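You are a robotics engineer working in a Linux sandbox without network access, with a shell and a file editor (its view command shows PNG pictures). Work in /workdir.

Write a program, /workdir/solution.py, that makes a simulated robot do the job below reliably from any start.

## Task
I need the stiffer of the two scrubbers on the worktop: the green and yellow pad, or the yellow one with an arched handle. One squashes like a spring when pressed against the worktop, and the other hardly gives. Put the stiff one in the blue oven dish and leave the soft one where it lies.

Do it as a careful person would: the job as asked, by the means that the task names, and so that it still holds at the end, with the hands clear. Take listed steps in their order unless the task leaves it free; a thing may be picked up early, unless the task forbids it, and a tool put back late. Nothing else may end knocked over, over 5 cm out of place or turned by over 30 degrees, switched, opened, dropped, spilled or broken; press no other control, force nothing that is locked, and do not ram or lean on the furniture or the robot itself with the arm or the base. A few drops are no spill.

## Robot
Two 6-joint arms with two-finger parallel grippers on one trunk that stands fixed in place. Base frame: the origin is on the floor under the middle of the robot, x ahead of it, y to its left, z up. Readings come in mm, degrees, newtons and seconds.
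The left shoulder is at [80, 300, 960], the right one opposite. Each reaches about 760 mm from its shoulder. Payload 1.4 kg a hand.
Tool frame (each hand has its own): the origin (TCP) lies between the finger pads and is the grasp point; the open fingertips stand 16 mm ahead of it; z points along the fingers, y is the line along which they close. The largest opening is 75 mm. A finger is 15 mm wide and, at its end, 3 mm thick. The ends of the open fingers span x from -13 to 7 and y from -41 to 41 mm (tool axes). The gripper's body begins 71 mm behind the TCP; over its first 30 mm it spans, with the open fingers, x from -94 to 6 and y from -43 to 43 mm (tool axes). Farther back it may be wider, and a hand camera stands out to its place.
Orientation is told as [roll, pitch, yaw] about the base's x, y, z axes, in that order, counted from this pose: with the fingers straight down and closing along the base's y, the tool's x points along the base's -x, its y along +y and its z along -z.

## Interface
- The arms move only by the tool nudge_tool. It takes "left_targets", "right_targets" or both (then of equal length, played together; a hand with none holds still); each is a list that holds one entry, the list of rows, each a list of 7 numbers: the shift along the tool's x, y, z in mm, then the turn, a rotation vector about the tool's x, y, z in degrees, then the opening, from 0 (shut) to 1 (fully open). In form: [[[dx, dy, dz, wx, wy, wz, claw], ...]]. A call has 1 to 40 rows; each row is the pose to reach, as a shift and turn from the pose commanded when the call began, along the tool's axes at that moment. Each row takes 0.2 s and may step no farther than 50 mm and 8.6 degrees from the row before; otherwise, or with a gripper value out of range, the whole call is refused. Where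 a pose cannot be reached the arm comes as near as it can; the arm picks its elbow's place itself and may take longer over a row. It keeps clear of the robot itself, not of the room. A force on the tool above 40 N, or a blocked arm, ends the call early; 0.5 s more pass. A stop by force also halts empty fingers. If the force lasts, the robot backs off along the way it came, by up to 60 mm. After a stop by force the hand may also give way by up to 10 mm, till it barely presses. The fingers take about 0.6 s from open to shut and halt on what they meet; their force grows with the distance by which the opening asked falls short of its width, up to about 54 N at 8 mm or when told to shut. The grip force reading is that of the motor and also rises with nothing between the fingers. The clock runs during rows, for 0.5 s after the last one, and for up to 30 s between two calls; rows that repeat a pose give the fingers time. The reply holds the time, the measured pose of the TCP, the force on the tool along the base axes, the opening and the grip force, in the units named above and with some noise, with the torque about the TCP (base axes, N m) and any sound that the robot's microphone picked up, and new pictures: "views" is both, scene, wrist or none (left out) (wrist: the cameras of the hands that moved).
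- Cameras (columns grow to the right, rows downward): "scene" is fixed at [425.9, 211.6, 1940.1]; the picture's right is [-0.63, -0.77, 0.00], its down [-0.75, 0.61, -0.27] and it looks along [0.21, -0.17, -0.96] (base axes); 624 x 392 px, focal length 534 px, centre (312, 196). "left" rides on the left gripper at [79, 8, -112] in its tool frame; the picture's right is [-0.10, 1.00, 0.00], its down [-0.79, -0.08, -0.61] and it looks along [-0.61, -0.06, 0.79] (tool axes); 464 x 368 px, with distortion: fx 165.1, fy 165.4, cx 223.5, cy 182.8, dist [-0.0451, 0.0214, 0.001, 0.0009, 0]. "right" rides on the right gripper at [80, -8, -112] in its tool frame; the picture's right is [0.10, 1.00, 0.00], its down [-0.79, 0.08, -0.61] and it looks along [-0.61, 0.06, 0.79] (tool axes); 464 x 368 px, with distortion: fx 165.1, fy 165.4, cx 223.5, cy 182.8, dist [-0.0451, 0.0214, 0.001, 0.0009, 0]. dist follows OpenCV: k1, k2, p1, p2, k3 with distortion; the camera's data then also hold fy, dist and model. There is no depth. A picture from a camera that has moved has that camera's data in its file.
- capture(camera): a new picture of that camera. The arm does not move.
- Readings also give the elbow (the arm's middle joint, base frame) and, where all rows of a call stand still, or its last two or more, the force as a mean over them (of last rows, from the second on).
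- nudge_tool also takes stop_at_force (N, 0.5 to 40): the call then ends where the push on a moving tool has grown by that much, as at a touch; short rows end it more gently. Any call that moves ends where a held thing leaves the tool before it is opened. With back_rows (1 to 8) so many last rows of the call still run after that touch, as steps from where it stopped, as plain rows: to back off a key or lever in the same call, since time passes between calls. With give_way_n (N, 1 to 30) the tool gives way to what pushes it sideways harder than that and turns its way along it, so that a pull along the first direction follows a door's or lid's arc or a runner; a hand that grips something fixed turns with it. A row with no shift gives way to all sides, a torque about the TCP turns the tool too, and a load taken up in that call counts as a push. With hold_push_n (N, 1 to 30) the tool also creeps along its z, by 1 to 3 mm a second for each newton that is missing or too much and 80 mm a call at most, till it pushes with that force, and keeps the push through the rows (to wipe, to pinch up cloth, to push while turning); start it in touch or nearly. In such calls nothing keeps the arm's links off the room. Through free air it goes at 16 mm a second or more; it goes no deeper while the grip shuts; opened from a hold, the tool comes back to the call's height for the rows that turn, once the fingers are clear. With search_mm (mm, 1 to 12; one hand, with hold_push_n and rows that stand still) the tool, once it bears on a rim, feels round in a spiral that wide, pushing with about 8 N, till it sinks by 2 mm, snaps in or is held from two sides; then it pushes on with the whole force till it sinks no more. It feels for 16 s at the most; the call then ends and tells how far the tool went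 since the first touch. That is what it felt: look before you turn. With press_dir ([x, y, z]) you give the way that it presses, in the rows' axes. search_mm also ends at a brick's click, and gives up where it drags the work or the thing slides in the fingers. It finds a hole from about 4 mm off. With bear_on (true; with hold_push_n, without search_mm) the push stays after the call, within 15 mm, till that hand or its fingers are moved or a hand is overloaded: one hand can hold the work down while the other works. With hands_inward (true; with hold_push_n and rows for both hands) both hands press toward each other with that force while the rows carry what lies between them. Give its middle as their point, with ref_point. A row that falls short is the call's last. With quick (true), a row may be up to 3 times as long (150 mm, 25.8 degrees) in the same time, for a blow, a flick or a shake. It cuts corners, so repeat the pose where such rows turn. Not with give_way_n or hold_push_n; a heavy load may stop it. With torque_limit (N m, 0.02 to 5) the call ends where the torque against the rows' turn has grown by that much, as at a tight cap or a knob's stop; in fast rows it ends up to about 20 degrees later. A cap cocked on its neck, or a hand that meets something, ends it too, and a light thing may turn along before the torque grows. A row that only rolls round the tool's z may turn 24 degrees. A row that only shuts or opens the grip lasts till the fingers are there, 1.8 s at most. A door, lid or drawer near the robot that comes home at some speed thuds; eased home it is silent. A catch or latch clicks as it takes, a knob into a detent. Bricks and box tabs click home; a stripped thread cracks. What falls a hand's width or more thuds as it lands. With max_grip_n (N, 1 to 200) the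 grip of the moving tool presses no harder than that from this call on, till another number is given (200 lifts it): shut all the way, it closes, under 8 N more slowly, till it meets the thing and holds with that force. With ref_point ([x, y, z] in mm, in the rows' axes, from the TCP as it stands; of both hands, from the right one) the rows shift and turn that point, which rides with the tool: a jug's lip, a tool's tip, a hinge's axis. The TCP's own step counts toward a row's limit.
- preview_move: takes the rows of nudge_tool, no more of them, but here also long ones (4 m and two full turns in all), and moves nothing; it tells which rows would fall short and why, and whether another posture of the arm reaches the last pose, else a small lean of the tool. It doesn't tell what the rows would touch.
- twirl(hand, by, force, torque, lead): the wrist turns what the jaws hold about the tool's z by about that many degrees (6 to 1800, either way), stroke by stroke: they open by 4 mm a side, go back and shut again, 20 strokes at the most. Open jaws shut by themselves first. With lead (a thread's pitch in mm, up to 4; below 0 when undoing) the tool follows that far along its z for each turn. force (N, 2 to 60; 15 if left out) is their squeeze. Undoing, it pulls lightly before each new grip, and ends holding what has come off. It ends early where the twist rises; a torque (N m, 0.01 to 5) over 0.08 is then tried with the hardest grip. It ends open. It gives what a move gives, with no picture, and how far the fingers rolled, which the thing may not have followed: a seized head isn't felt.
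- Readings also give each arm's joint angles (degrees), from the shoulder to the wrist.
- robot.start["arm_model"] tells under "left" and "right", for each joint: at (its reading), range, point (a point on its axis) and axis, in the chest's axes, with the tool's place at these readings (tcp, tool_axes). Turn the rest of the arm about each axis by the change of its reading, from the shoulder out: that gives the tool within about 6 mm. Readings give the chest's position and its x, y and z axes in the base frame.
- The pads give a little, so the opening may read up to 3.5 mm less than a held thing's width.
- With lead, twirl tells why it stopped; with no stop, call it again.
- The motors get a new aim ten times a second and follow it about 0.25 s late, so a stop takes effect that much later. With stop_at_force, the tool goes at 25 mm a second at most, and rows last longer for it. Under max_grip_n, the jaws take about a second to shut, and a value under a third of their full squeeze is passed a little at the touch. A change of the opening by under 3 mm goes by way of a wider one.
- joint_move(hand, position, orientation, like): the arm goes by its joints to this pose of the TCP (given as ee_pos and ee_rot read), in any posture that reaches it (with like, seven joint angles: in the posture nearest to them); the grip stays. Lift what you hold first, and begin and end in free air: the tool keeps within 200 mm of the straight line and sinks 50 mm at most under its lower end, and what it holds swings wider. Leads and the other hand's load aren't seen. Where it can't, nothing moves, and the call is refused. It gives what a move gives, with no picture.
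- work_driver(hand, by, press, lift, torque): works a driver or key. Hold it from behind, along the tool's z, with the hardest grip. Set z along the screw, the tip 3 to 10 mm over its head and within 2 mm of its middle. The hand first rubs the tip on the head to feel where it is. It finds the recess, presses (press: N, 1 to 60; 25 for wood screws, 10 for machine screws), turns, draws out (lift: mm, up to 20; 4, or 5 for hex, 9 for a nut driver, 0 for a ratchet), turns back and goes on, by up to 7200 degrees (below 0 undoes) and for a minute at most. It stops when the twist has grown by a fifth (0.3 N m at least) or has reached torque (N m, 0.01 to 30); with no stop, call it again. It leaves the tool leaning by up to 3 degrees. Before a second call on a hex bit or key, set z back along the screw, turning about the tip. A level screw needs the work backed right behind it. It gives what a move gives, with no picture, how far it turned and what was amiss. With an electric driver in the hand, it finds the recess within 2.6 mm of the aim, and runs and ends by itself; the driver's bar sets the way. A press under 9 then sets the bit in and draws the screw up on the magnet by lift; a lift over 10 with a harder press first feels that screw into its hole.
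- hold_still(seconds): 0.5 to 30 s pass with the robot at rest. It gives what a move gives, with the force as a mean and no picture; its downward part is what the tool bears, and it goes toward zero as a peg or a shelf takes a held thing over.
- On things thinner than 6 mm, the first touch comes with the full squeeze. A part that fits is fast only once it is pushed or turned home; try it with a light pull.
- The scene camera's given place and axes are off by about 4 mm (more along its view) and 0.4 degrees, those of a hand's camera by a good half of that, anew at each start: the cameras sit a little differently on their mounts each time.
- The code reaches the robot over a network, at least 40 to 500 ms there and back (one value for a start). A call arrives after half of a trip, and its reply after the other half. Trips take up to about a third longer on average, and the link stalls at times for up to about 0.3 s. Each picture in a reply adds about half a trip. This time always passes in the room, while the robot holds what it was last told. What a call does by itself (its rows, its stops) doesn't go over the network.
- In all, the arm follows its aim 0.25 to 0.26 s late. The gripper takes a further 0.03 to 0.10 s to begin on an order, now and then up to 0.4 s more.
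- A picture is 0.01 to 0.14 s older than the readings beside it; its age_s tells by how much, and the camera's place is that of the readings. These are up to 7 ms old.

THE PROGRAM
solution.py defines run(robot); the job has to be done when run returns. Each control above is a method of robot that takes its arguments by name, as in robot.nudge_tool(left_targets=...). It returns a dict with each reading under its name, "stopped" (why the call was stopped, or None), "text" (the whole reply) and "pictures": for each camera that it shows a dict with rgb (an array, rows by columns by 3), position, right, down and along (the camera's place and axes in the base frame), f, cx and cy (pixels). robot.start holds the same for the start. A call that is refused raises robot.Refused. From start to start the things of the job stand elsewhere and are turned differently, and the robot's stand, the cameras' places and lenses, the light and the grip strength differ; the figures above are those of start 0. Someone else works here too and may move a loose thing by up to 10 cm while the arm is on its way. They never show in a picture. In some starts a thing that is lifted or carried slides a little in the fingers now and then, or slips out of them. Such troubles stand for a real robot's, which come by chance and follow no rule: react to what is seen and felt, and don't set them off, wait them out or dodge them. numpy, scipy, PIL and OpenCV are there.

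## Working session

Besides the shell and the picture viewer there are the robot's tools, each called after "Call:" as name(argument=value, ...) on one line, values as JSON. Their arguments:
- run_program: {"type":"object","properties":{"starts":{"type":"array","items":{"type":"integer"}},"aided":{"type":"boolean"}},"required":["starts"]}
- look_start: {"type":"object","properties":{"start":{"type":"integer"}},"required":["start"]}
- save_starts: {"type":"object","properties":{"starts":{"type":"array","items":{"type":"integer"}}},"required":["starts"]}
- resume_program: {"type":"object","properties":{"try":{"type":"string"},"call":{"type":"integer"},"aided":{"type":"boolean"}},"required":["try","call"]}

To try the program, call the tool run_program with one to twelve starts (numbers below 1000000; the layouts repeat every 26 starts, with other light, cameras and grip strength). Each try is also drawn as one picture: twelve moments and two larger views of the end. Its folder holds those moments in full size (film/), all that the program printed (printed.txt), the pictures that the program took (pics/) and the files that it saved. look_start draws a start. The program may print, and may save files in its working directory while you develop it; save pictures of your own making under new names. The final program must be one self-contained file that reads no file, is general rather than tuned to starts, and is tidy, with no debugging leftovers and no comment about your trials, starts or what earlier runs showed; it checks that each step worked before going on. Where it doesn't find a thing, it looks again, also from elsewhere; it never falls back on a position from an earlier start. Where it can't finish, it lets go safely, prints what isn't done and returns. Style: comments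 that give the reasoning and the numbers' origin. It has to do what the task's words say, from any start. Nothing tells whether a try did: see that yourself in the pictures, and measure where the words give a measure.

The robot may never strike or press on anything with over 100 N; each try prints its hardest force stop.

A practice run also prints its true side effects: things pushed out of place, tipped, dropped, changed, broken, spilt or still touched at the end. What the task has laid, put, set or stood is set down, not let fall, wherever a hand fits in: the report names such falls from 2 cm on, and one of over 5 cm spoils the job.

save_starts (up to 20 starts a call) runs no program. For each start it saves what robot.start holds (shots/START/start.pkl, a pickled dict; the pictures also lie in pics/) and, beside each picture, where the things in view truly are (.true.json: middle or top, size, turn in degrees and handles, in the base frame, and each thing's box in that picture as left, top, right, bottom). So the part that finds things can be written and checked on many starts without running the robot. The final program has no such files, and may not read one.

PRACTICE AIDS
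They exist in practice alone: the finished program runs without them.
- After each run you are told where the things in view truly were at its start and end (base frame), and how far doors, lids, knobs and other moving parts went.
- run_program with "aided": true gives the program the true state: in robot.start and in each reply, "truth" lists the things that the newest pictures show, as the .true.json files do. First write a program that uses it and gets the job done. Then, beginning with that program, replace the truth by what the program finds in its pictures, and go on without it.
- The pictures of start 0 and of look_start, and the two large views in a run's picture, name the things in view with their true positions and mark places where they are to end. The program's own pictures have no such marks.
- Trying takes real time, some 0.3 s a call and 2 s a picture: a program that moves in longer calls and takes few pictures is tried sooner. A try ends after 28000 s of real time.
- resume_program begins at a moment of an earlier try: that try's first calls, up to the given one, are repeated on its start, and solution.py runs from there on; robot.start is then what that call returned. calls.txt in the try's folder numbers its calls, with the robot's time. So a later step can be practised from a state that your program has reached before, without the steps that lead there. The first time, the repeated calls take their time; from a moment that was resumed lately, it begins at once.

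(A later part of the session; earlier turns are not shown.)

```bash
cd /workdir && ls -la . src dev runs && cat src/1_geometry.py src/2_things.py src/3_kinematics.py
```

```text
.:
total 40
drwxr-xr-x  8 agent agent 4096 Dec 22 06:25 .
drwxr-xr-x 22 root  root  4096 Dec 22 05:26 ..
drwxr-xr-x  2 agent agent 4096 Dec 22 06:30 dev
drwxr-xr-x  2 agent agent 4096 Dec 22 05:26 pics
drwxr-xr-x  6 agent agent 4096 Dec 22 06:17 runs
drwxr-xr-x 42 agent agent 4096 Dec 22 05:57 shots
-rw-r--r--  1 agent agent 5023 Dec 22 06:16 solution.py
drwxr-xr-x  2 agent agent 4096 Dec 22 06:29 src
drwxr-xr-x  3 agent agent 4096 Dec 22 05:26 start0

dev:
total 67888
drwxr-xr-x 2 agent agent     4096 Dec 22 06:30 .
drwxr-xr-x 8 agent agent     4096 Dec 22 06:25 ..
-rw-r--r-- 1 agent agent  2164967 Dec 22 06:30 a.png
-rw-r--r-- 1 agent agent  1644207 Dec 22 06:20 b.png
-rw-r--r-- 1 agent agent     1778 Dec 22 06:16 base.py
-rw-r--r-- 1 agent agent      764 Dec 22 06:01 e1.py
-rw-r--r-- 1 agent agent      681 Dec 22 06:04 e2.py
-rw-r--r-- 1 agent agent     1218 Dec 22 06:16 e3.py
-rw-r--r-- 1 agent agent     2027 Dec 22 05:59 kin.py
-rw-r--r-- 1 agent agent     4107 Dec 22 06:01 layouts.pkl
-rw-r--r-- 1 agent agent     1035 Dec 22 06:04 lib.py
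-rw-r--r-- 1 agent agent  3072315 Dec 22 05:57 m0.png
-rw-r--r-- 1 agent agent  3150590 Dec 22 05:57 m18.png
-rw-r--r-- 1 agent agent  3034861 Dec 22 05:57 m27.png
-rw-r--r-- 1 agent agent  3101274 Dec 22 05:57 m9.png
-rw-r--r-- 1 agent agent      690 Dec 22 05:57 mont.py
-rw-r--r-- 1 agent agent     1216 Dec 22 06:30 o1.txt
-rw-r--r-- 1 agent agent     1280 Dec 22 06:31 o2.txt
-rw-r--r-- 1 agent agent      863 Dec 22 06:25 ov.py
-rw-r--r-- 1 agent agent 53249574 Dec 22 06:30 rooms.pkl
-rw-r--r-- 1 agent agent      352 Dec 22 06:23 shape.npy
-rw-r--r-- 1 agent agent     5149 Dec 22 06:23 shape.py
-rw-r--r-- 1 agent agent     1310 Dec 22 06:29 tp.py
-rw-r--r-- 1 agent agent     1290 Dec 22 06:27 tr.py
-rw-r--r-- 1 agent agent      945 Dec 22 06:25 tv.py

runs:
total 24
drwxr-xr-x 6 agent agent 4096 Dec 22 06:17 .
drwxr-xr-x 8 agent agent 4096 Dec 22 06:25 ..
drwxr-xr-x 4 agent agent 4096 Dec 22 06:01 003_start2
drwxr-xr-x 4 agent agent 4096 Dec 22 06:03 004_start2
drwxr-xr-x 4 agent agent 4096 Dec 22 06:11 005_start21
drwxr-xr-x 4 agent agent 4096 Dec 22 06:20 006_start14

src:
total 56
drwxr-xr-x 2 agent agent  4096 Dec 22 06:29 .
drwxr-xr-x 8 agent agent  4096 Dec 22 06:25 ..
-rw-r--r-- 1 agent agent  4006 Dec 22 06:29 1_geometry.py
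-rw-r--r-- 1 agent agent  3657 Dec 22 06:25 2_things.py
-rw-r--r-- 1 agent agent  4971 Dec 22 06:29 3_kinematics.py
-rw-r--r-- 1 agent agent 10514 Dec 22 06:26 4_vision.py
-rw-r--r-- 1 agent agent  5210 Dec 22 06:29 5_room.py
-rw-r--r-- 1 agent agent 11186 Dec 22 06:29 6_plans.py
"""Find the stiffer of two scrubbers by pressing, and set it down in the oven dish.

The scene camera finds the pad, the brush and the dish by their coloured outlines.
The scrubbers are pressed against the worktop to see how far they sink. The stiff
one is gripped under the hand camera's guidance and carried to the dish, by way of
a free spot on the worktop where no single arm reaches both.

Units are mm, degrees and newtons. A pose is a 4 x 4 matrix in the base frame.
"""
import copy
import itertools
from dataclasses import dataclass

import cv2
import numpy as np
from scipy import ndimage
from scipy.spatial.transform import Rotation

WORKTOP_Z = 910.0  # height of the kitchen's worktop
UP = np.array([0.0, 0.0, 1.0])
HANDS = ("left", "right")


class Unfinished(Exception):
    """The job cannot go on."""


class Setback(Exception):
    """A step failed its check; the job goes on from a fresh look."""


# ---------------------------------------------------------------- geometry

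def turn(axes, *angles):
    """Rotation matrices for turns about moving axes; the angles may be arrays."""
    angles = np.stack(np.broadcast_arrays(*angles), -1)
    matrices = Rotation.from_euler(axes, angles.reshape(-1, len(axes)), degrees=True)
    return matrices.as_matrix().reshape(angles.shape[:-1] + (3, 3))


def make_pose(position=(0, 0, 0), rotation=np.eye(3)):
    shape = np.broadcast_shapes(np.shape(position)[:-1], np.shape(rotation)[:-2])
    pose = np.zeros(shape + (4, 4))
    pose[..., :3, :3], pose[..., :3, 3], pose[..., 3, 3] = rotation, position, 1
    return pose


def place(pose, points):
    """Points given in a pose's frame, in the frame that the pose is given in."""
    return points @ np.swapaxes(pose[..., :3, :3], -1, -2) + pose[..., None, :3, 3]


def shifted(pose, shift):
    return make_pose(pose[..., :3, 3] + shift, pose[..., :3, :3])


def difference(a, b):
    """Shift and rotation vector that lead from pose a to pose b, in a's axes."""
    step = np.linalg.inv(a) @ b
    return step[:3, 3], Rotation.from_matrix(step[:3, :3]).as_rotvec(degrees=True)


def apart(a, b):
    """Distance and angle between two poses."""
    return tuple(np.linalg.norm(part) for part in difference(a, b))


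def between(a, b, shares):
    """Poses at the given shares of the straight way from a to b."""
    shift, spin = (np.multiply.outer(shares, part) for part in difference(a, b))
    return a @ make_pose(shift, Rotation.from_rotvec(spin, degrees=True).as_matrix())


def trace(poses, step=12.0, angle=4.0):
    """Poses close together along straight ways through the given ones."""
    path = [poses[0]]
    for a, b in zip(poses, poses[1:]):
        distance, turned = apart(a, b)
        count = int(max(distance / step, turned / angle)) + 1
        path.extend(between(a, b, np.arange(1, count + 1) / count))


def yaw_of(pose):
    return np.degrees(np.arctan2(pose[1, 0], pose[0, 0]))


def grid(*axes):
    """All combinations of the values, one array for each axis."""
    return [values.ravel() for values in np.meshgrid(*axes, indexing="ij")]


def box_distance(points, middle, half, corner=0.0):
    """Signed distance from a box or rectangle with rounded corners."""
    out = np.abs(points - middle) - half + corner
    return np.linalg.norm(np.maximum(out, 0), axis=-1) + np.minimum(out.max(-1), 0) - corner


def rounded_outline(half_x, half_y, corner, z):
    angles = np.radians([90 * side + a for side in range(4) for a in (1, 30, 60, 89)])
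    way = np.c_[np.cos(angles), np.sin(angles)]
    flat = np.sign(way) * [half_x - corner, half_y - corner] + corner * way
    return np.c_[flat, np.full(len(flat), z)]


# The tool with its fingers straight down: orientations are told from here.
FINGERS_DOWN = np.diag([-1.0, 1.0, -1.0])


def leaning(heading, lean, roll=0):
    """Tool axes with the fingers leant from straight down toward a heading."""
    return turn("ZYZ", heading, np.negative(lean), np.negative(roll)) @ FINGERS_DOWN


# ---------------------------------------------------------------- the things
# Each thing's frame lies under its middle, with x along its length. The sizes
# are those of the things themselves, measured from their outlines.

@dataclass(eq=False)
class Thing:
    name: str
    colour: str       # the colour by which it is found
    pieces: list      # convex clouds of points that together make its coloured part
    boxes: list       # (middle, half size) of the room that it takes
    hull: np.ndarray  # points on its outside, to keep it clear of others when carried
    symmetry: int     # the turn after which it looks the same


def brush_model():
    """A pointed plate on 25 mm bristles, under a loop of oval section, 26 x 18 mm."""
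    half = np.array([[-79.6, 15], [-73, 22], [18.5, 29], [45.5, 29.5], [69.5, 14.5], [79.6, 3.5]])
    edge = np.r_[half, half[::-1] * [1, -1]]
    bevel = edge * [0.985, 0.95]
    plate = np.vstack([np.c_[ring, np.full(len(ring), z)]
                       for ring, z in ((bevel, 24.5), (edge, 30.5), (bevel, 36.5))])
    loop = np.array([[-65, 34.5], [-64.5, 63.5], [-53.5, 75], [30, 75],
                     [42, 70.5], [48.5, 59], [53.5, 34.5]])
    ways = np.diff(loop, axis=0)
    ways /= np.linalg.norm(ways, axis=1, keepdims=True)
    ways = np.r_[ways[:1], ways[1:] + ways[:-1], ways[-1:]]
    ways /= np.linalg.norm(ways, axis=1, keepdims=True)
    around = np.arange(12) * np.pi / 6
    wide, thick = 13.2 * np.cos(around), 9 * np.sin(around)
    rings = [np.c_[x - dz * thick, wide, z + dx * thick] for (x, z), (dx, dz) in zip(loop, ways)]
    rim = np.vstack([np.linspace(a, b, int(np.hypot(*(b - a)) / 24) + 1, endpoint=False)
                     for a, b in zip(edge, np.roll(edge, -1, 0))])
    hull = np.r_[np.c_[rim * 0.94, np.zeros(len(rim))], np.c_[rim, np.full(len(rim), 30)],
                 np.vstack(rings[1:-1])[::3]]
    return Thing("brush", "yellow", [plate] + [np.r_[a, b] for a, b in zip(rings, rings[1:])],
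                 [((0, 0, 19), (81, 31, 19)), ((-6, 0, 61), (68, 14, 23))], hull, 360)


def pad_model():
    """A 90 x 60 x 32 mm block whose top 8 mm are green."""
    def outline(z):
        return rounded_outline(45, 30, 6, z)
    return Thing("pad", "green", [np.r_[outline(24), outline(32)]],
                 [((0, 0, 16), (45, 30, 16))], np.r_[outline(0), outline(32)], 180)


DISH_RIM = np.array([150.0, 110.0])   # half sizes, outside
DISH_FLOOR = np.array([128.0, 88.0])  # half sizes of the flat floor inside
DISH_HEIGHT, DISH_FLOOR_HEIGHT = 60.0, 6.0


def dish_model():
    """A tapered tub with a flat handle at each end; its boxes are the handles."""
    tub = np.r_[rounded_outline(*DISH_RIM, 35, DISH_HEIGHT - 1),
                rounded_outline(*(DISH_FLOOR + 7), 25, 0)]
    handle = np.array([[x, y * side, z] for x, y in ((149, 65), (170, 47), (175, 35))
                       for side in (1, -1) for z in (52, 59)])
    return Thing("dish", "blue", [tub, handle, handle * [-1, 1, 1]],
                 [((162 * end, 0, 55), (14, 62, 5)) for end in (1, -1)], tub, 180)


BRUSH, PAD, DISH = brush_model(), pad_model(), dish_model()


def standing(x, y, yaw, z=WORKTOP_Z):
    return make_pose(np.stack(np.broadcast_arrays(x, y, z), -1), turn("Z", yaw))


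def inside_dish(dish, points):
    """How far base-frame points lie inside the dish's sloping wall."""
    local = place(np.linalg.inv(dish), points)
    share = np.clip((local[..., 2] - DISH_FLOOR_HEIGHT) / (DISH_HEIGHT - DISH_FLOOR_HEIGHT), 0, 1)
    flare = (DISH_RIM - DISH_FLOOR)[0] - 5  # the wall is 5 mm thick
    return flare * share - box_distance(local[..., :2], 0, DISH_FLOOR, 20)


# ---------------------------------------------------------------- the arm's build
# Lengths and ranges are those of robot.start["arm_model"]. The six angles are the
# swing about the upright, the upper arm's lean, the elbow's bend, and the wrist's
# pitch, side bend and roll; the last four are zero where the arm runs straight.

ARM_BASE = {"left": np.array([60.0, 300.0, 960.0]), "right": np.array([60.0, -300.0, 960.0])}
SHOULDER_OFFSET, UPPER_ARM, FOREARM, WRIST_LINK = 20.0, 264.0, 252.2, 74.0
WRIST = np.array([-44.3, 0.0, -166.3])  # where the last two axes cross, in the tool frame
JOINT_LOW = np.array([-120, -88, 0, -74, -88, -118])
JOINT_HIGH = np.array([120, 118, 161, 101, 88, 118])
JOINT_SPRING = np.array([80, 80, 80, 10, 10, 10]) * 1000.0  # N mm/rad, from force against lag
FULL_OPENING = 75.0


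def joints_for(hand, pose):
    """Joint angles for tool poses, elbow up; out of reach the elbow's bend is zero."""
    x, z = pose[..., :3, 0], pose[..., :3, 2]
    wrist = pose[..., :3, 3] + pose[..., :3, :3] @ WRIST - ARM_BASE[hand]
    swing = np.arctan2(wrist[..., 1], wrist[..., 0])
    out = np.stack([np.cos(swing), np.sin(swing), 0 * swing], -1)
    lean = np.arctan2((z * out).sum(-1), -z[..., 2])
    side = np.arcsin(np.clip(np.cross(out, z)[..., 2], -1, 1))
    unrolled = -np.cos(lean)[..., None] * out - np.sin(lean)[..., None] * UP
    roll = np.arctan2((np.cross(unrolled, x) * z).sum(-1), (unrolled * x).sum(-1))
    ahead = np.hypot(wrist[..., 0], wrist[..., 1]) - SHOULDER_OFFSET - WRIST_LINK * np.sin(lean)
    above = wrist[..., 2] + WRIST_LINK * np.cos(lean)
    bend = np.arccos(np.clip((ahead ** 2 + above ** 2 - UPPER_ARM ** 2 - FOREARM ** 2)
                             / (2 * UPPER_ARM * FOREARM), -1, 1))
    upper = np.arctan2(ahead, above) - np.arctan2(FOREARM * np.sin(bend),
                                                  UPPER_ARM + FOREARM * np.cos(bend))
    return np.degrees(np.stack([swing, upper, bend, np.pi - lean - upper - bend, side, roll], -1))


def chain(hand, joints):
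    """Shoulder, elbow, pitch joint and wrist for joint angles, and the tool's pose."""
    swing, upper, bend, pitch, side, roll = np.moveaxis(joints, -1, 0)
    points = [ARM_BASE[hand] + SHOULDER_OFFSET * turn("Z", swing)[..., 0]]
    slopes = (upper, upper + bend, upper + bend + pitch)
    for length, slope in zip((UPPER_ARM, FOREARM, WRIST_LINK), slopes):
        points.append(points[-1] + length * turn("ZY", swing, slope)[..., 2])
    axes = turn("ZY", swing, slopes[2]) @ turn("XZ", -side, roll)
    return points, make_pose(points[-1] - axes @ WRIST, axes)


def pose_for(hand, joints):
    return chain(hand, joints)[1]


def slack(joints):
    """Degrees left before the first joint ends or the elbow is straight."""
    return np.minimum((joints - JOINT_LOW) / [1, 1, 2.5, 1, 1, 1], JOINT_HIGH - joints).min(-1)


def joint_give(hand, joints, force):
    """How far the joints' springs must be wound for the TCP to push with a force."""
    steps = pose_for(hand, joints + np.degrees(1e-4) * np.eye(6))[:, :3, 3]
    levers = (steps - pose_for(hand, joints)[:3, 3]) / 1e-4
    return np.degrees(levers @ force / JOINT_SPRING)


# Balls (x, z, radius) that fill one wedge-shaped finger, and (x, y, z, radius) for the
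# base plate, the motors and the camera on its stalk, which hangs low when the tool leans.
FINGER_BALLS = np.array([[3, 12, 4], [-9, 12, 4], [2, 0, 5], [-13, 0, 5], [1, -12, 6],
                         [-18, -12, 6], [-1, -26, 8], [-27, -26, 8], [-3, -43, 11],
                         [-40, -43, 11], [-8, -64, 16], [-48, -64, 16], [-84, -70, 14]], float)
HAND_BALLS = np.array([[x, y, -88, 19] for x in (-10, -44, -78) for y in (-27, 0, 27)]
                      + [[-44, 0, -125, 34], [-85, 0, -114, 18], [-44, 0, -172, 45],
                         [15, 0, -133, 9], [50, 0, -133, 10], [92, 0, -128, 22]], float)


def hand_balls(pose, opening):
    x, z, radius = FINGER_BALLS.T
    balls = np.vstack([np.c_[x, side * (opening / 2 + radius - 1), z, radius] for side in (1, -1)]
                      + [HAND_BALLS])
    middles = place(pose, balls[:, :3])
    return np.concatenate([middles, np.broadcast_to(balls[:, 3:], middles[..., :1].shape)], -1)


def arm_balls(hand, pose, opening):
    """Balls (x, y, z, radius) round the hand and the forearm at tool poses."""
    joints = joints_for(hand, pose)
    _, elbow, pitch_joint, wrist = chain(hand, joints)[0]
    # The side bend's motor stands 60 mm out from the wrist, on its upper side.
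    upward = -turn("ZY", joints[..., 0], joints[..., 1:4].sum(-1))[..., 0]
    middles = np.stack([pitch_joint + share * (elbow - pitch_joint)
                        for share in np.linspace(0, 1, 6)] + [wrist + 60 * upward], -2)
    # The forearm is cranked, so its balls are wider than its 60 mm tube.
    links = np.concatenate([middles, np.full(middles[..., :1].shape, 48.0)], -1)
    return np.concatenate([hand_balls(pose, opening), links], -2)
```

```bash
cd /workdir && cat src/4_vision.py src/5_room.py
```

```text
# ---------------------------------------------------------------- seeing

# A colour is the share by which its channels exceed the others. Each level is half
# of what the thing reaches, so that a blurred edge is cut at its middle.
COLOUR_LEVEL = {"yellow": 0.3, "green": 0.12, "blue": 0.25}
GOOD_MATCH = 0.62  # share of an outline that has to lie on an edge of its colour

# How far a thing may be from where a fit starts: turns about x, y, z, then shifts.
ON_WORKTOP = np.array([0.01, 0.01, 20, 60, 60, 0.01])
HAND_ERROR = np.array([3.5, 3.5, 3.5, 8, 8, 8])  # the hand is not quite where it is read


class View:
    """A picture with its camera; the robot's balls tell which pixels it hides."""

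    def __init__(self, picture, balls=None):
        rgb = np.asarray(picture["rgb"], np.float32)
        # The bright, pale pixels are worktop and walls: take their colour cast out.
        top = rgb.max(-1)
        pale = (top >= np.median(top)) & (top < 250) & (rgb.min(-1) > 0.75 * top)
        cast = np.median(rgb[pale], axis=0) if pale.any() else np.ones(3)
        self.rgb = (rgb * cast.mean() / cast).astype(np.float32)
        self.shape = self.rgb.shape[:2]
        self.eye = np.asarray(picture["position"], float)
        self.axes = np.array([picture[axis] for axis in ("right", "down", "along")], float)
        self.focal = np.array([picture["f"], picture.get("fy", picture["f"])])
        self.centre = np.array([picture["cx"], picture["cy"]]) - 0.5  # pixel middles
        self.bend = np.asarray(picture.get("dist", np.zeros(5)), float)
        self.fields = {}
        hidden = np.zeros(self.shape, np.uint8)
        for ball in () if balls is None else balls:
            depth = (ball[:3] - self.eye) @ self.axes[2]
            if depth > ball[3] + 20:
                middle = np.round(self.pixels(ball[:3])).astype(int)
                cv2.circle(hidden, middle, int(self.focal[0] * ball[3] / depth) + 5, 1, -1)
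        self.hidden = hidden > 0

    def pixels(self, points):
        seen = (points - self.eye) @ self.axes.T
        depth = np.maximum(seen[..., 2], 5)
        x, y = (np.clip(seen[..., k] / depth, -3, 3) for k in (0, 1))
        k1, k2, p1, p2, k3 = self.bend
        r2 = x * x + y * y
        gain = 1 + r2 * (k1 + r2 * (k2 + r2 * k3))
        bent = [x * gain + 2 * p1 * x * y + p2 * (r2 + 2 * x * x),
                y * gain + 2 * p2 * x * y + p1 * (r2 + 2 * y * y)]
        return np.stack(bent, -1) * self.focal + self.centre

    def on_level(self, pixel, z):
        """The point at height z that a pixel shows, or None if its ray misses."""
        flat = (np.asarray(pixel, float) - self.centre) / self.focal
        flat = cv2.undistortPoints(flat.reshape(1, 1, 2), np.eye(3), self.bend).ravel()
        ray = np.r_[flat, 1] @ self.axes
        reach = (z - self.eye[2]) / min(ray[2], -1e-6)
        return self.eye + reach * ray if 0 < reach < 2500 else None

    def sample(self, image, pixels, outside):
        return ndimage.map_coordinates(image, np.moveaxis(pixels[..., ::-1], -1, 0),
                                       order=1, cval=outside)

    def field(self, colour):
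        """A colour's mask, the signed distance from its edge, and where that is unknown."""
        if colour not in self.fields:
            red, green, blue = np.moveaxis(self.rgb, -1, 0)
            excess = {"yellow": np.minimum(red, green) - blue,
                      "green": green - np.maximum(red, blue),
                      "blue": blue - np.maximum(red, green)}[colour]
            tint = excess / (self.rgb.max(-1) + 12)
            if colour == "blue":  # the rim is a line under a pixel wide: count it threefold
                tint += 2 * cv2.morphologyEx(tint, cv2.MORPH_TOPHAT, np.ones((4, 4)))
            fine = (cv2.resize(tint, None, fx=2, fy=2) > COLOUR_LEVEL[colour]).astype(np.uint8)
            signed = (cv2.distanceTransform(1 - fine, cv2.DIST_L2, 5)
                      - cv2.distanceTransform(fine, cv2.DIST_L2, 5) + fine - 0.5)
            distance = cv2.resize(np.clip(signed / 2, -50, 50).astype(np.float32),
                                  self.shape[::-1], interpolation=cv2.INTER_AREA)
            mask = tint > COLOUR_LEVEL[colour]
            unknown = ndimage.binary_dilation(self.hidden & ~mask, iterations=2)
            self.fields[colour] = mask, distance, unknown.astype(np.float32)
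        return self.fields[colour]

    def outline(self, thing, pose):
        """Points of a thing on its outline, in its own frame, with outward pixel normals."""
        hulls = []
        for piece in thing.pieces:
            flat = self.pixels(place(pose, piece))
            order = cv2.convexHull(flat.astype(np.float32), returnPoints=False)[:, 0]
            hulls.append((piece[order], flat[order], np.roll(flat[order], -1, 0) - flat[order]))
        points, normals = [], []
        for own, (corners, flat, sides) in enumerate(hulls):
            lengths = np.linalg.norm(sides, axis=1) + 1e-9
            ends = np.cumsum(lengths)
            along = np.arange(0.5, ends[-1], max(2.0, ends[-1] / 200))  # every other pixel
            side = np.searchsorted(ends, along)
            share = 1 - ((ends[side] - along) / lengths[side])[:, None]
            normal = (sides[:, ::-1] * [1, -1] / lengths[:, None])[side]
            beyond = flat[side] + share * sides[side] + 0.7 * normal
            free = np.ones(len(side), bool)
            for other, (_, starts, ways) in enumerate(hulls):
                if other != own:
                    off = beyond[:, None] - starts
                    free &= (ways[:, 0] * off[..., 1] < ways[:, 1] * off[..., 0]).any(1)
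            spots = corners[side] * (1 - share) + np.roll(corners, -1, 0)[side] * share
            points.append(spots[free])
            normals.append(normal[free])
        return np.vstack(points), np.vstack(normals)

    def slide(self, thing, pose, span):
        """The pixel shift that best lays an outline on its colour, and how well."""
        points, normals = self.outline(thing, pose)
        flat = self.pixels(place(pose, points))
        if len(flat) < 10:
            return np.zeros(2), 0.0
        inner, outer = (np.round(flat + way * normals).astype(int) for way in (-1.5, 2.5))
        low = np.minimum(inner.min(0), outer.min(0))
        size = np.minimum(np.maximum(inner.max(0), outer.max(0)) - low + 1, 1200)
        stencil = np.zeros(size[::-1], np.float32)
        for spots, sign in ((inner, 1), (outer, -1)):
            np.add.at(stencil, tuple(np.minimum(spots - low, size - 1).T[::-1]), sign / len(flat))
        soft = cv2.GaussianBlur(self.field(thing.colour)[0].astype(np.float32), (0, 0), 1.5)
        window = cv2.warpAffine(soft, np.c_[np.eye(2), span - low], size + 2 * span)
        scores = cv2.matchTemplate(window, stencil, cv2.TM_CCORR)
        _, best, _, where = cv2.minMaxLoc(scores)
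        return np.array(where, float) - span, best

    def fit(self, thing, guess, spread, pivot, span):
        """Turn a thing about pivot and shift it till its outline lies on its colour.

        Gives the pose and the share of the outline that matches. A turn or shift
        by its spread costs as much as a pixel's misfit at one point.
        """
        _, distance, unknown = self.field(thing.colour)

        def moved(change):
            spin = Rotation.from_rotvec(change[:3], degrees=True).as_matrix()
            return make_pose(pivot + change[3:] - spin @ pivot, spin) @ guess

        def linear(change):
            points, _ = self.outline(thing, moved(change))
            flat = self.pixels(place(moved(change), points))
            rates = [(self.pixels(place(moved(change + 0.1 * unit), points)) - flat) / 0.1
                     for unit in np.eye(6)]
            return flat, np.stack(rates, -1), self.sample(unknown, flat, 1) < 0.01

        stiffness = np.diag(spread ** -2.0)
        shift, score = self.slide(thing, guess, span)
        if score <= 0:
            return guess, 0.0
        flat, rates, _ = linear(np.zeros(6))
        rates = rates.reshape(-1, 6)
        change = np.linalg.solve(rates.T @ rates / len(flat) + stiffness,
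                                 rates.T @ np.tile(shift, len(flat)) / len(flat))
        for tolerance in (6, 5, 4, 3, 2.5, 2, 1.5, 1.2, 1, 1):  # pixels; beyond it, outliers
            flat, rates, known = linear(change)
            misfit = self.sample(distance, flat, 0)
            uphill = np.stack([self.sample(distance, flat + half, 0)
                               - self.sample(distance, flat - half, 0) for half in np.eye(2) / 2], -1)
            weights = 0.3 * known / (1 + (misfit / tolerance) ** 2) ** 2  # neighbours share errors
            slopes = np.einsum("ni,nij->nj", uphill, rates)
            change -= np.linalg.solve((slopes.T * weights) @ slopes + stiffness,
                                      slopes.T @ (weights * misfit) + stiffness @ change)
        flat, _, known = linear(change)
        match = np.exp(-(self.sample(distance, flat, 0)[known] / 2) ** 2).sum()
        return moved(change), match / max(known.sum(), 0.45 * len(flat), 30)

    def search(self, thing, spread=ON_WORKTOP):
        """Where in this picture a thing stands, or None."""
        mask = self.field(thing.colour)[0]
        body = np.vstack(thing.pieces)
        cores = cv2.morphologyEx(mask.astype(np.uint8), cv2.MORPH_OPEN, np.ones((3, 3)))
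        _, _, stats, middles = cv2.connectedComponentsWithStats(cores)
        trials = []
        for blob in 1 + np.argsort(-stats[1:, cv2.CC_STAT_AREA])[:3]:
            spot = self.on_level(middles[blob], WORKTOP_Z + body[:, 2].mean())
            if spot is None:
                continue
            # A blob may be just one end of the thing, so it is sought that far around.
            depth = max((spot - self.eye) @ self.axes[2], 100)
            span = int(min(1.2 * self.focal[0] * body[:, 0].max() / depth, 150))
            for yaw in range(0, thing.symmetry, 6):
                shift, score = self.slide(thing, standing(spot[0], spot[1], yaw), span)
                there = self.on_level(middles[blob] + shift, spot[2])
                if there is not None:
                    trials.append((score, standing(there[0], there[1], yaw)))
        trials.sort(key=lambda trial: -trial[0])
        fits = [self.fit(thing, guess, spread, guess[:3, 3], 12) for _, guess in trials[:8]]
        pose, match = max(fits, key=lambda fit: fit[1], default=(None, 0))
        return pose, match


# ---------------------------------------------------------------- the room

CELL = 5.0
MAP_X, MAP_Y = np.arange(280, 1000, CELL), np.arange(-700, 700, CELL)  # all the arms can reach
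CLUTTER_HEIGHT = 110.0  # one picture gives no heights: take everything as tall as the jars


class Room:
    """The worktop's front edge, the job's things and the clutter round them."""

    def __init__(self, view, poses):
        self.poses = dict(poses)
        self.cells = np.stack(np.meshgrid(MAP_X, MAP_Y, WORKTOP_Z, indexing="ij"), -1)[:, :, 0]
        pixels = view.pixels(self.cells)
        grey = cv2.GaussianBlur(view.rgb.mean(-1), (0, 0), 0.8) + 5
        ours = np.zeros(view.shape, np.uint8)
        for thing, pose in poses.items():
            outside = view.pixels(place(pose, np.vstack([thing.hull] + thing.pieces)))
            cv2.fillConvexPoly(ours, cv2.convexHull(np.round(outside).astype(np.int32)), 1)
        ours = ndimage.binary_dilation(ours, iterations=6)  # with their bristles and shadows
        known = view.sample((ours | view.hidden).astype(float), pixels, 1) < 0.5
        self.edge = self.find_edge(view.sample(grey, pixels, 0), known)

        # Shadows are smooth slopes; things have sharp edges, or a colour.
        shade = np.log(grey)
        sharp = np.hypot(*np.gradient(shade - cv2.medianBlur(shade, 5))) > 0.012
        sharp &= np.hypot(*np.gradient(shade)) > 0.04
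        sharp |= np.hypot(*np.gradient(shade)) > 0.1
        coloured = np.ptp(view.rgb, axis=-1) > 0.3 * grey
        busy = (view.sample((sharp | coloured).astype(float), pixels, 0) > 0.3) & known
        busy &= self.from_edge(self.cells) > 20
        busy |= ndimage.binary_closing(busy, iterations=2)
        labels, _ = ndimage.label(busy)
        busy &= (np.bincount(labels.ravel()) > 16)[labels]  # under 20 x 20 mm it is grain
        busy = ndimage.binary_fill_holes(busy) & known
        self.clutter = np.minimum(ndimage.distance_transform_edt(~busy) * CELL, 300)
        self.seen = view.sample(view.hidden.astype(float), pixels, 1) < 0.5

    def find_edge(self, grey, known):
        """The line x = a + b y at which the bright worktop ends toward the robot."""
        nearest = min(pose[0, 3] for pose in self.poses.values())
        bright = np.percentile(grey[known & (self.cells[..., 0] > nearest)], 30)
        votes = np.where(known, np.clip(grey / bright, 0.6, 0.95) - 0.8, 0)
        rows, columns = np.indices(votes.shape)
        best = (-np.inf, None)
        for slope in np.arange(-0.2, 0.201, 0.01):
            sheared = ndimage.map_coordinates(votes, [rows + slope * MAP_Y / CELL, columns], order=1)
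            step = ndimage.correlate1d(sheared.sum(1), [-1, -1, -2, -2, 0, 2, 2, 1, 1])
            step[MAP_X > nearest + 20] = -np.inf
            best = max(best, (step.max(), (MAP_X[step.argmax()], slope)))
        return best[1]

    def without(self, thing):
        """The room once a thing has been taken away."""
        room = copy.copy(self)
        room.poses = {other: pose for other, pose in self.poses.items() if other is not thing}
        return room

    def from_edge(self, points):
        return points[..., 0] - self.edge[0] - self.edge[1] * points[..., 1]

    def look_up(self, table, points):
        where = [(points[..., 0] - MAP_X[0]) / CELL, (points[..., 1] - MAP_Y[0]) / CELL]
        return ndimage.map_coordinates(table.astype(float), where, order=1, mode="nearest")

    def from_thing(self, thing, points):
        """Distance from one of the job's things; for the dish, from its wall and handles."""
        local = place(np.linalg.inv(self.poses[thing]), points)
        distances = [box_distance(local, middle, np.array(half)) for middle, half in thing.boxes]
        if thing is DISH:
            wall = np.abs(inside_dish(self.poses[DISH], points) + 3) - 3
            over = local[..., 2] - DISH_HEIGHT
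            distances.append(np.where(over > 0, np.hypot(np.maximum(wall, 0), over), wall))
        return np.min(distances, axis=0)

    def from_obstacles(self, points, without=()):
        """Distance from the clutter and the job's things."""
        over = np.maximum(points[..., 2] - WORKTOP_Z - CLUTTER_HEIGHT, 0)
        return np.min([np.hypot(self.look_up(self.clutter, points), over)]
                      + [self.from_thing(thing, points) for thing in self.poses
                         if thing not in without], axis=0)

    def from_worktop(self, points):
        return np.hypot(np.maximum(-self.from_edge(points), 0),
                        np.maximum(points[..., 2] - WORKTOP_Z, 0))

    def clearance(self, hand, poses, opening, target=None):
        """The gap between an arm and the room at each tool pose.

        The slim ends of the fingers may come near the target and the worktop, as they must.
        """
        balls = arm_balls(hand, poses, opening)
        points, radius = balls[..., :3], balls[..., 3]
        gaps = self.from_worktop(points)
        if target is not None:
            gaps = np.minimum(gaps, self.from_thing(target, points) + LEAST_GAP)
        gaps = np.where(radius < 9, np.inf, gaps)
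        return (np.minimum(gaps, self.from_obstacles(points, [target])) - radius).min(-1)
```

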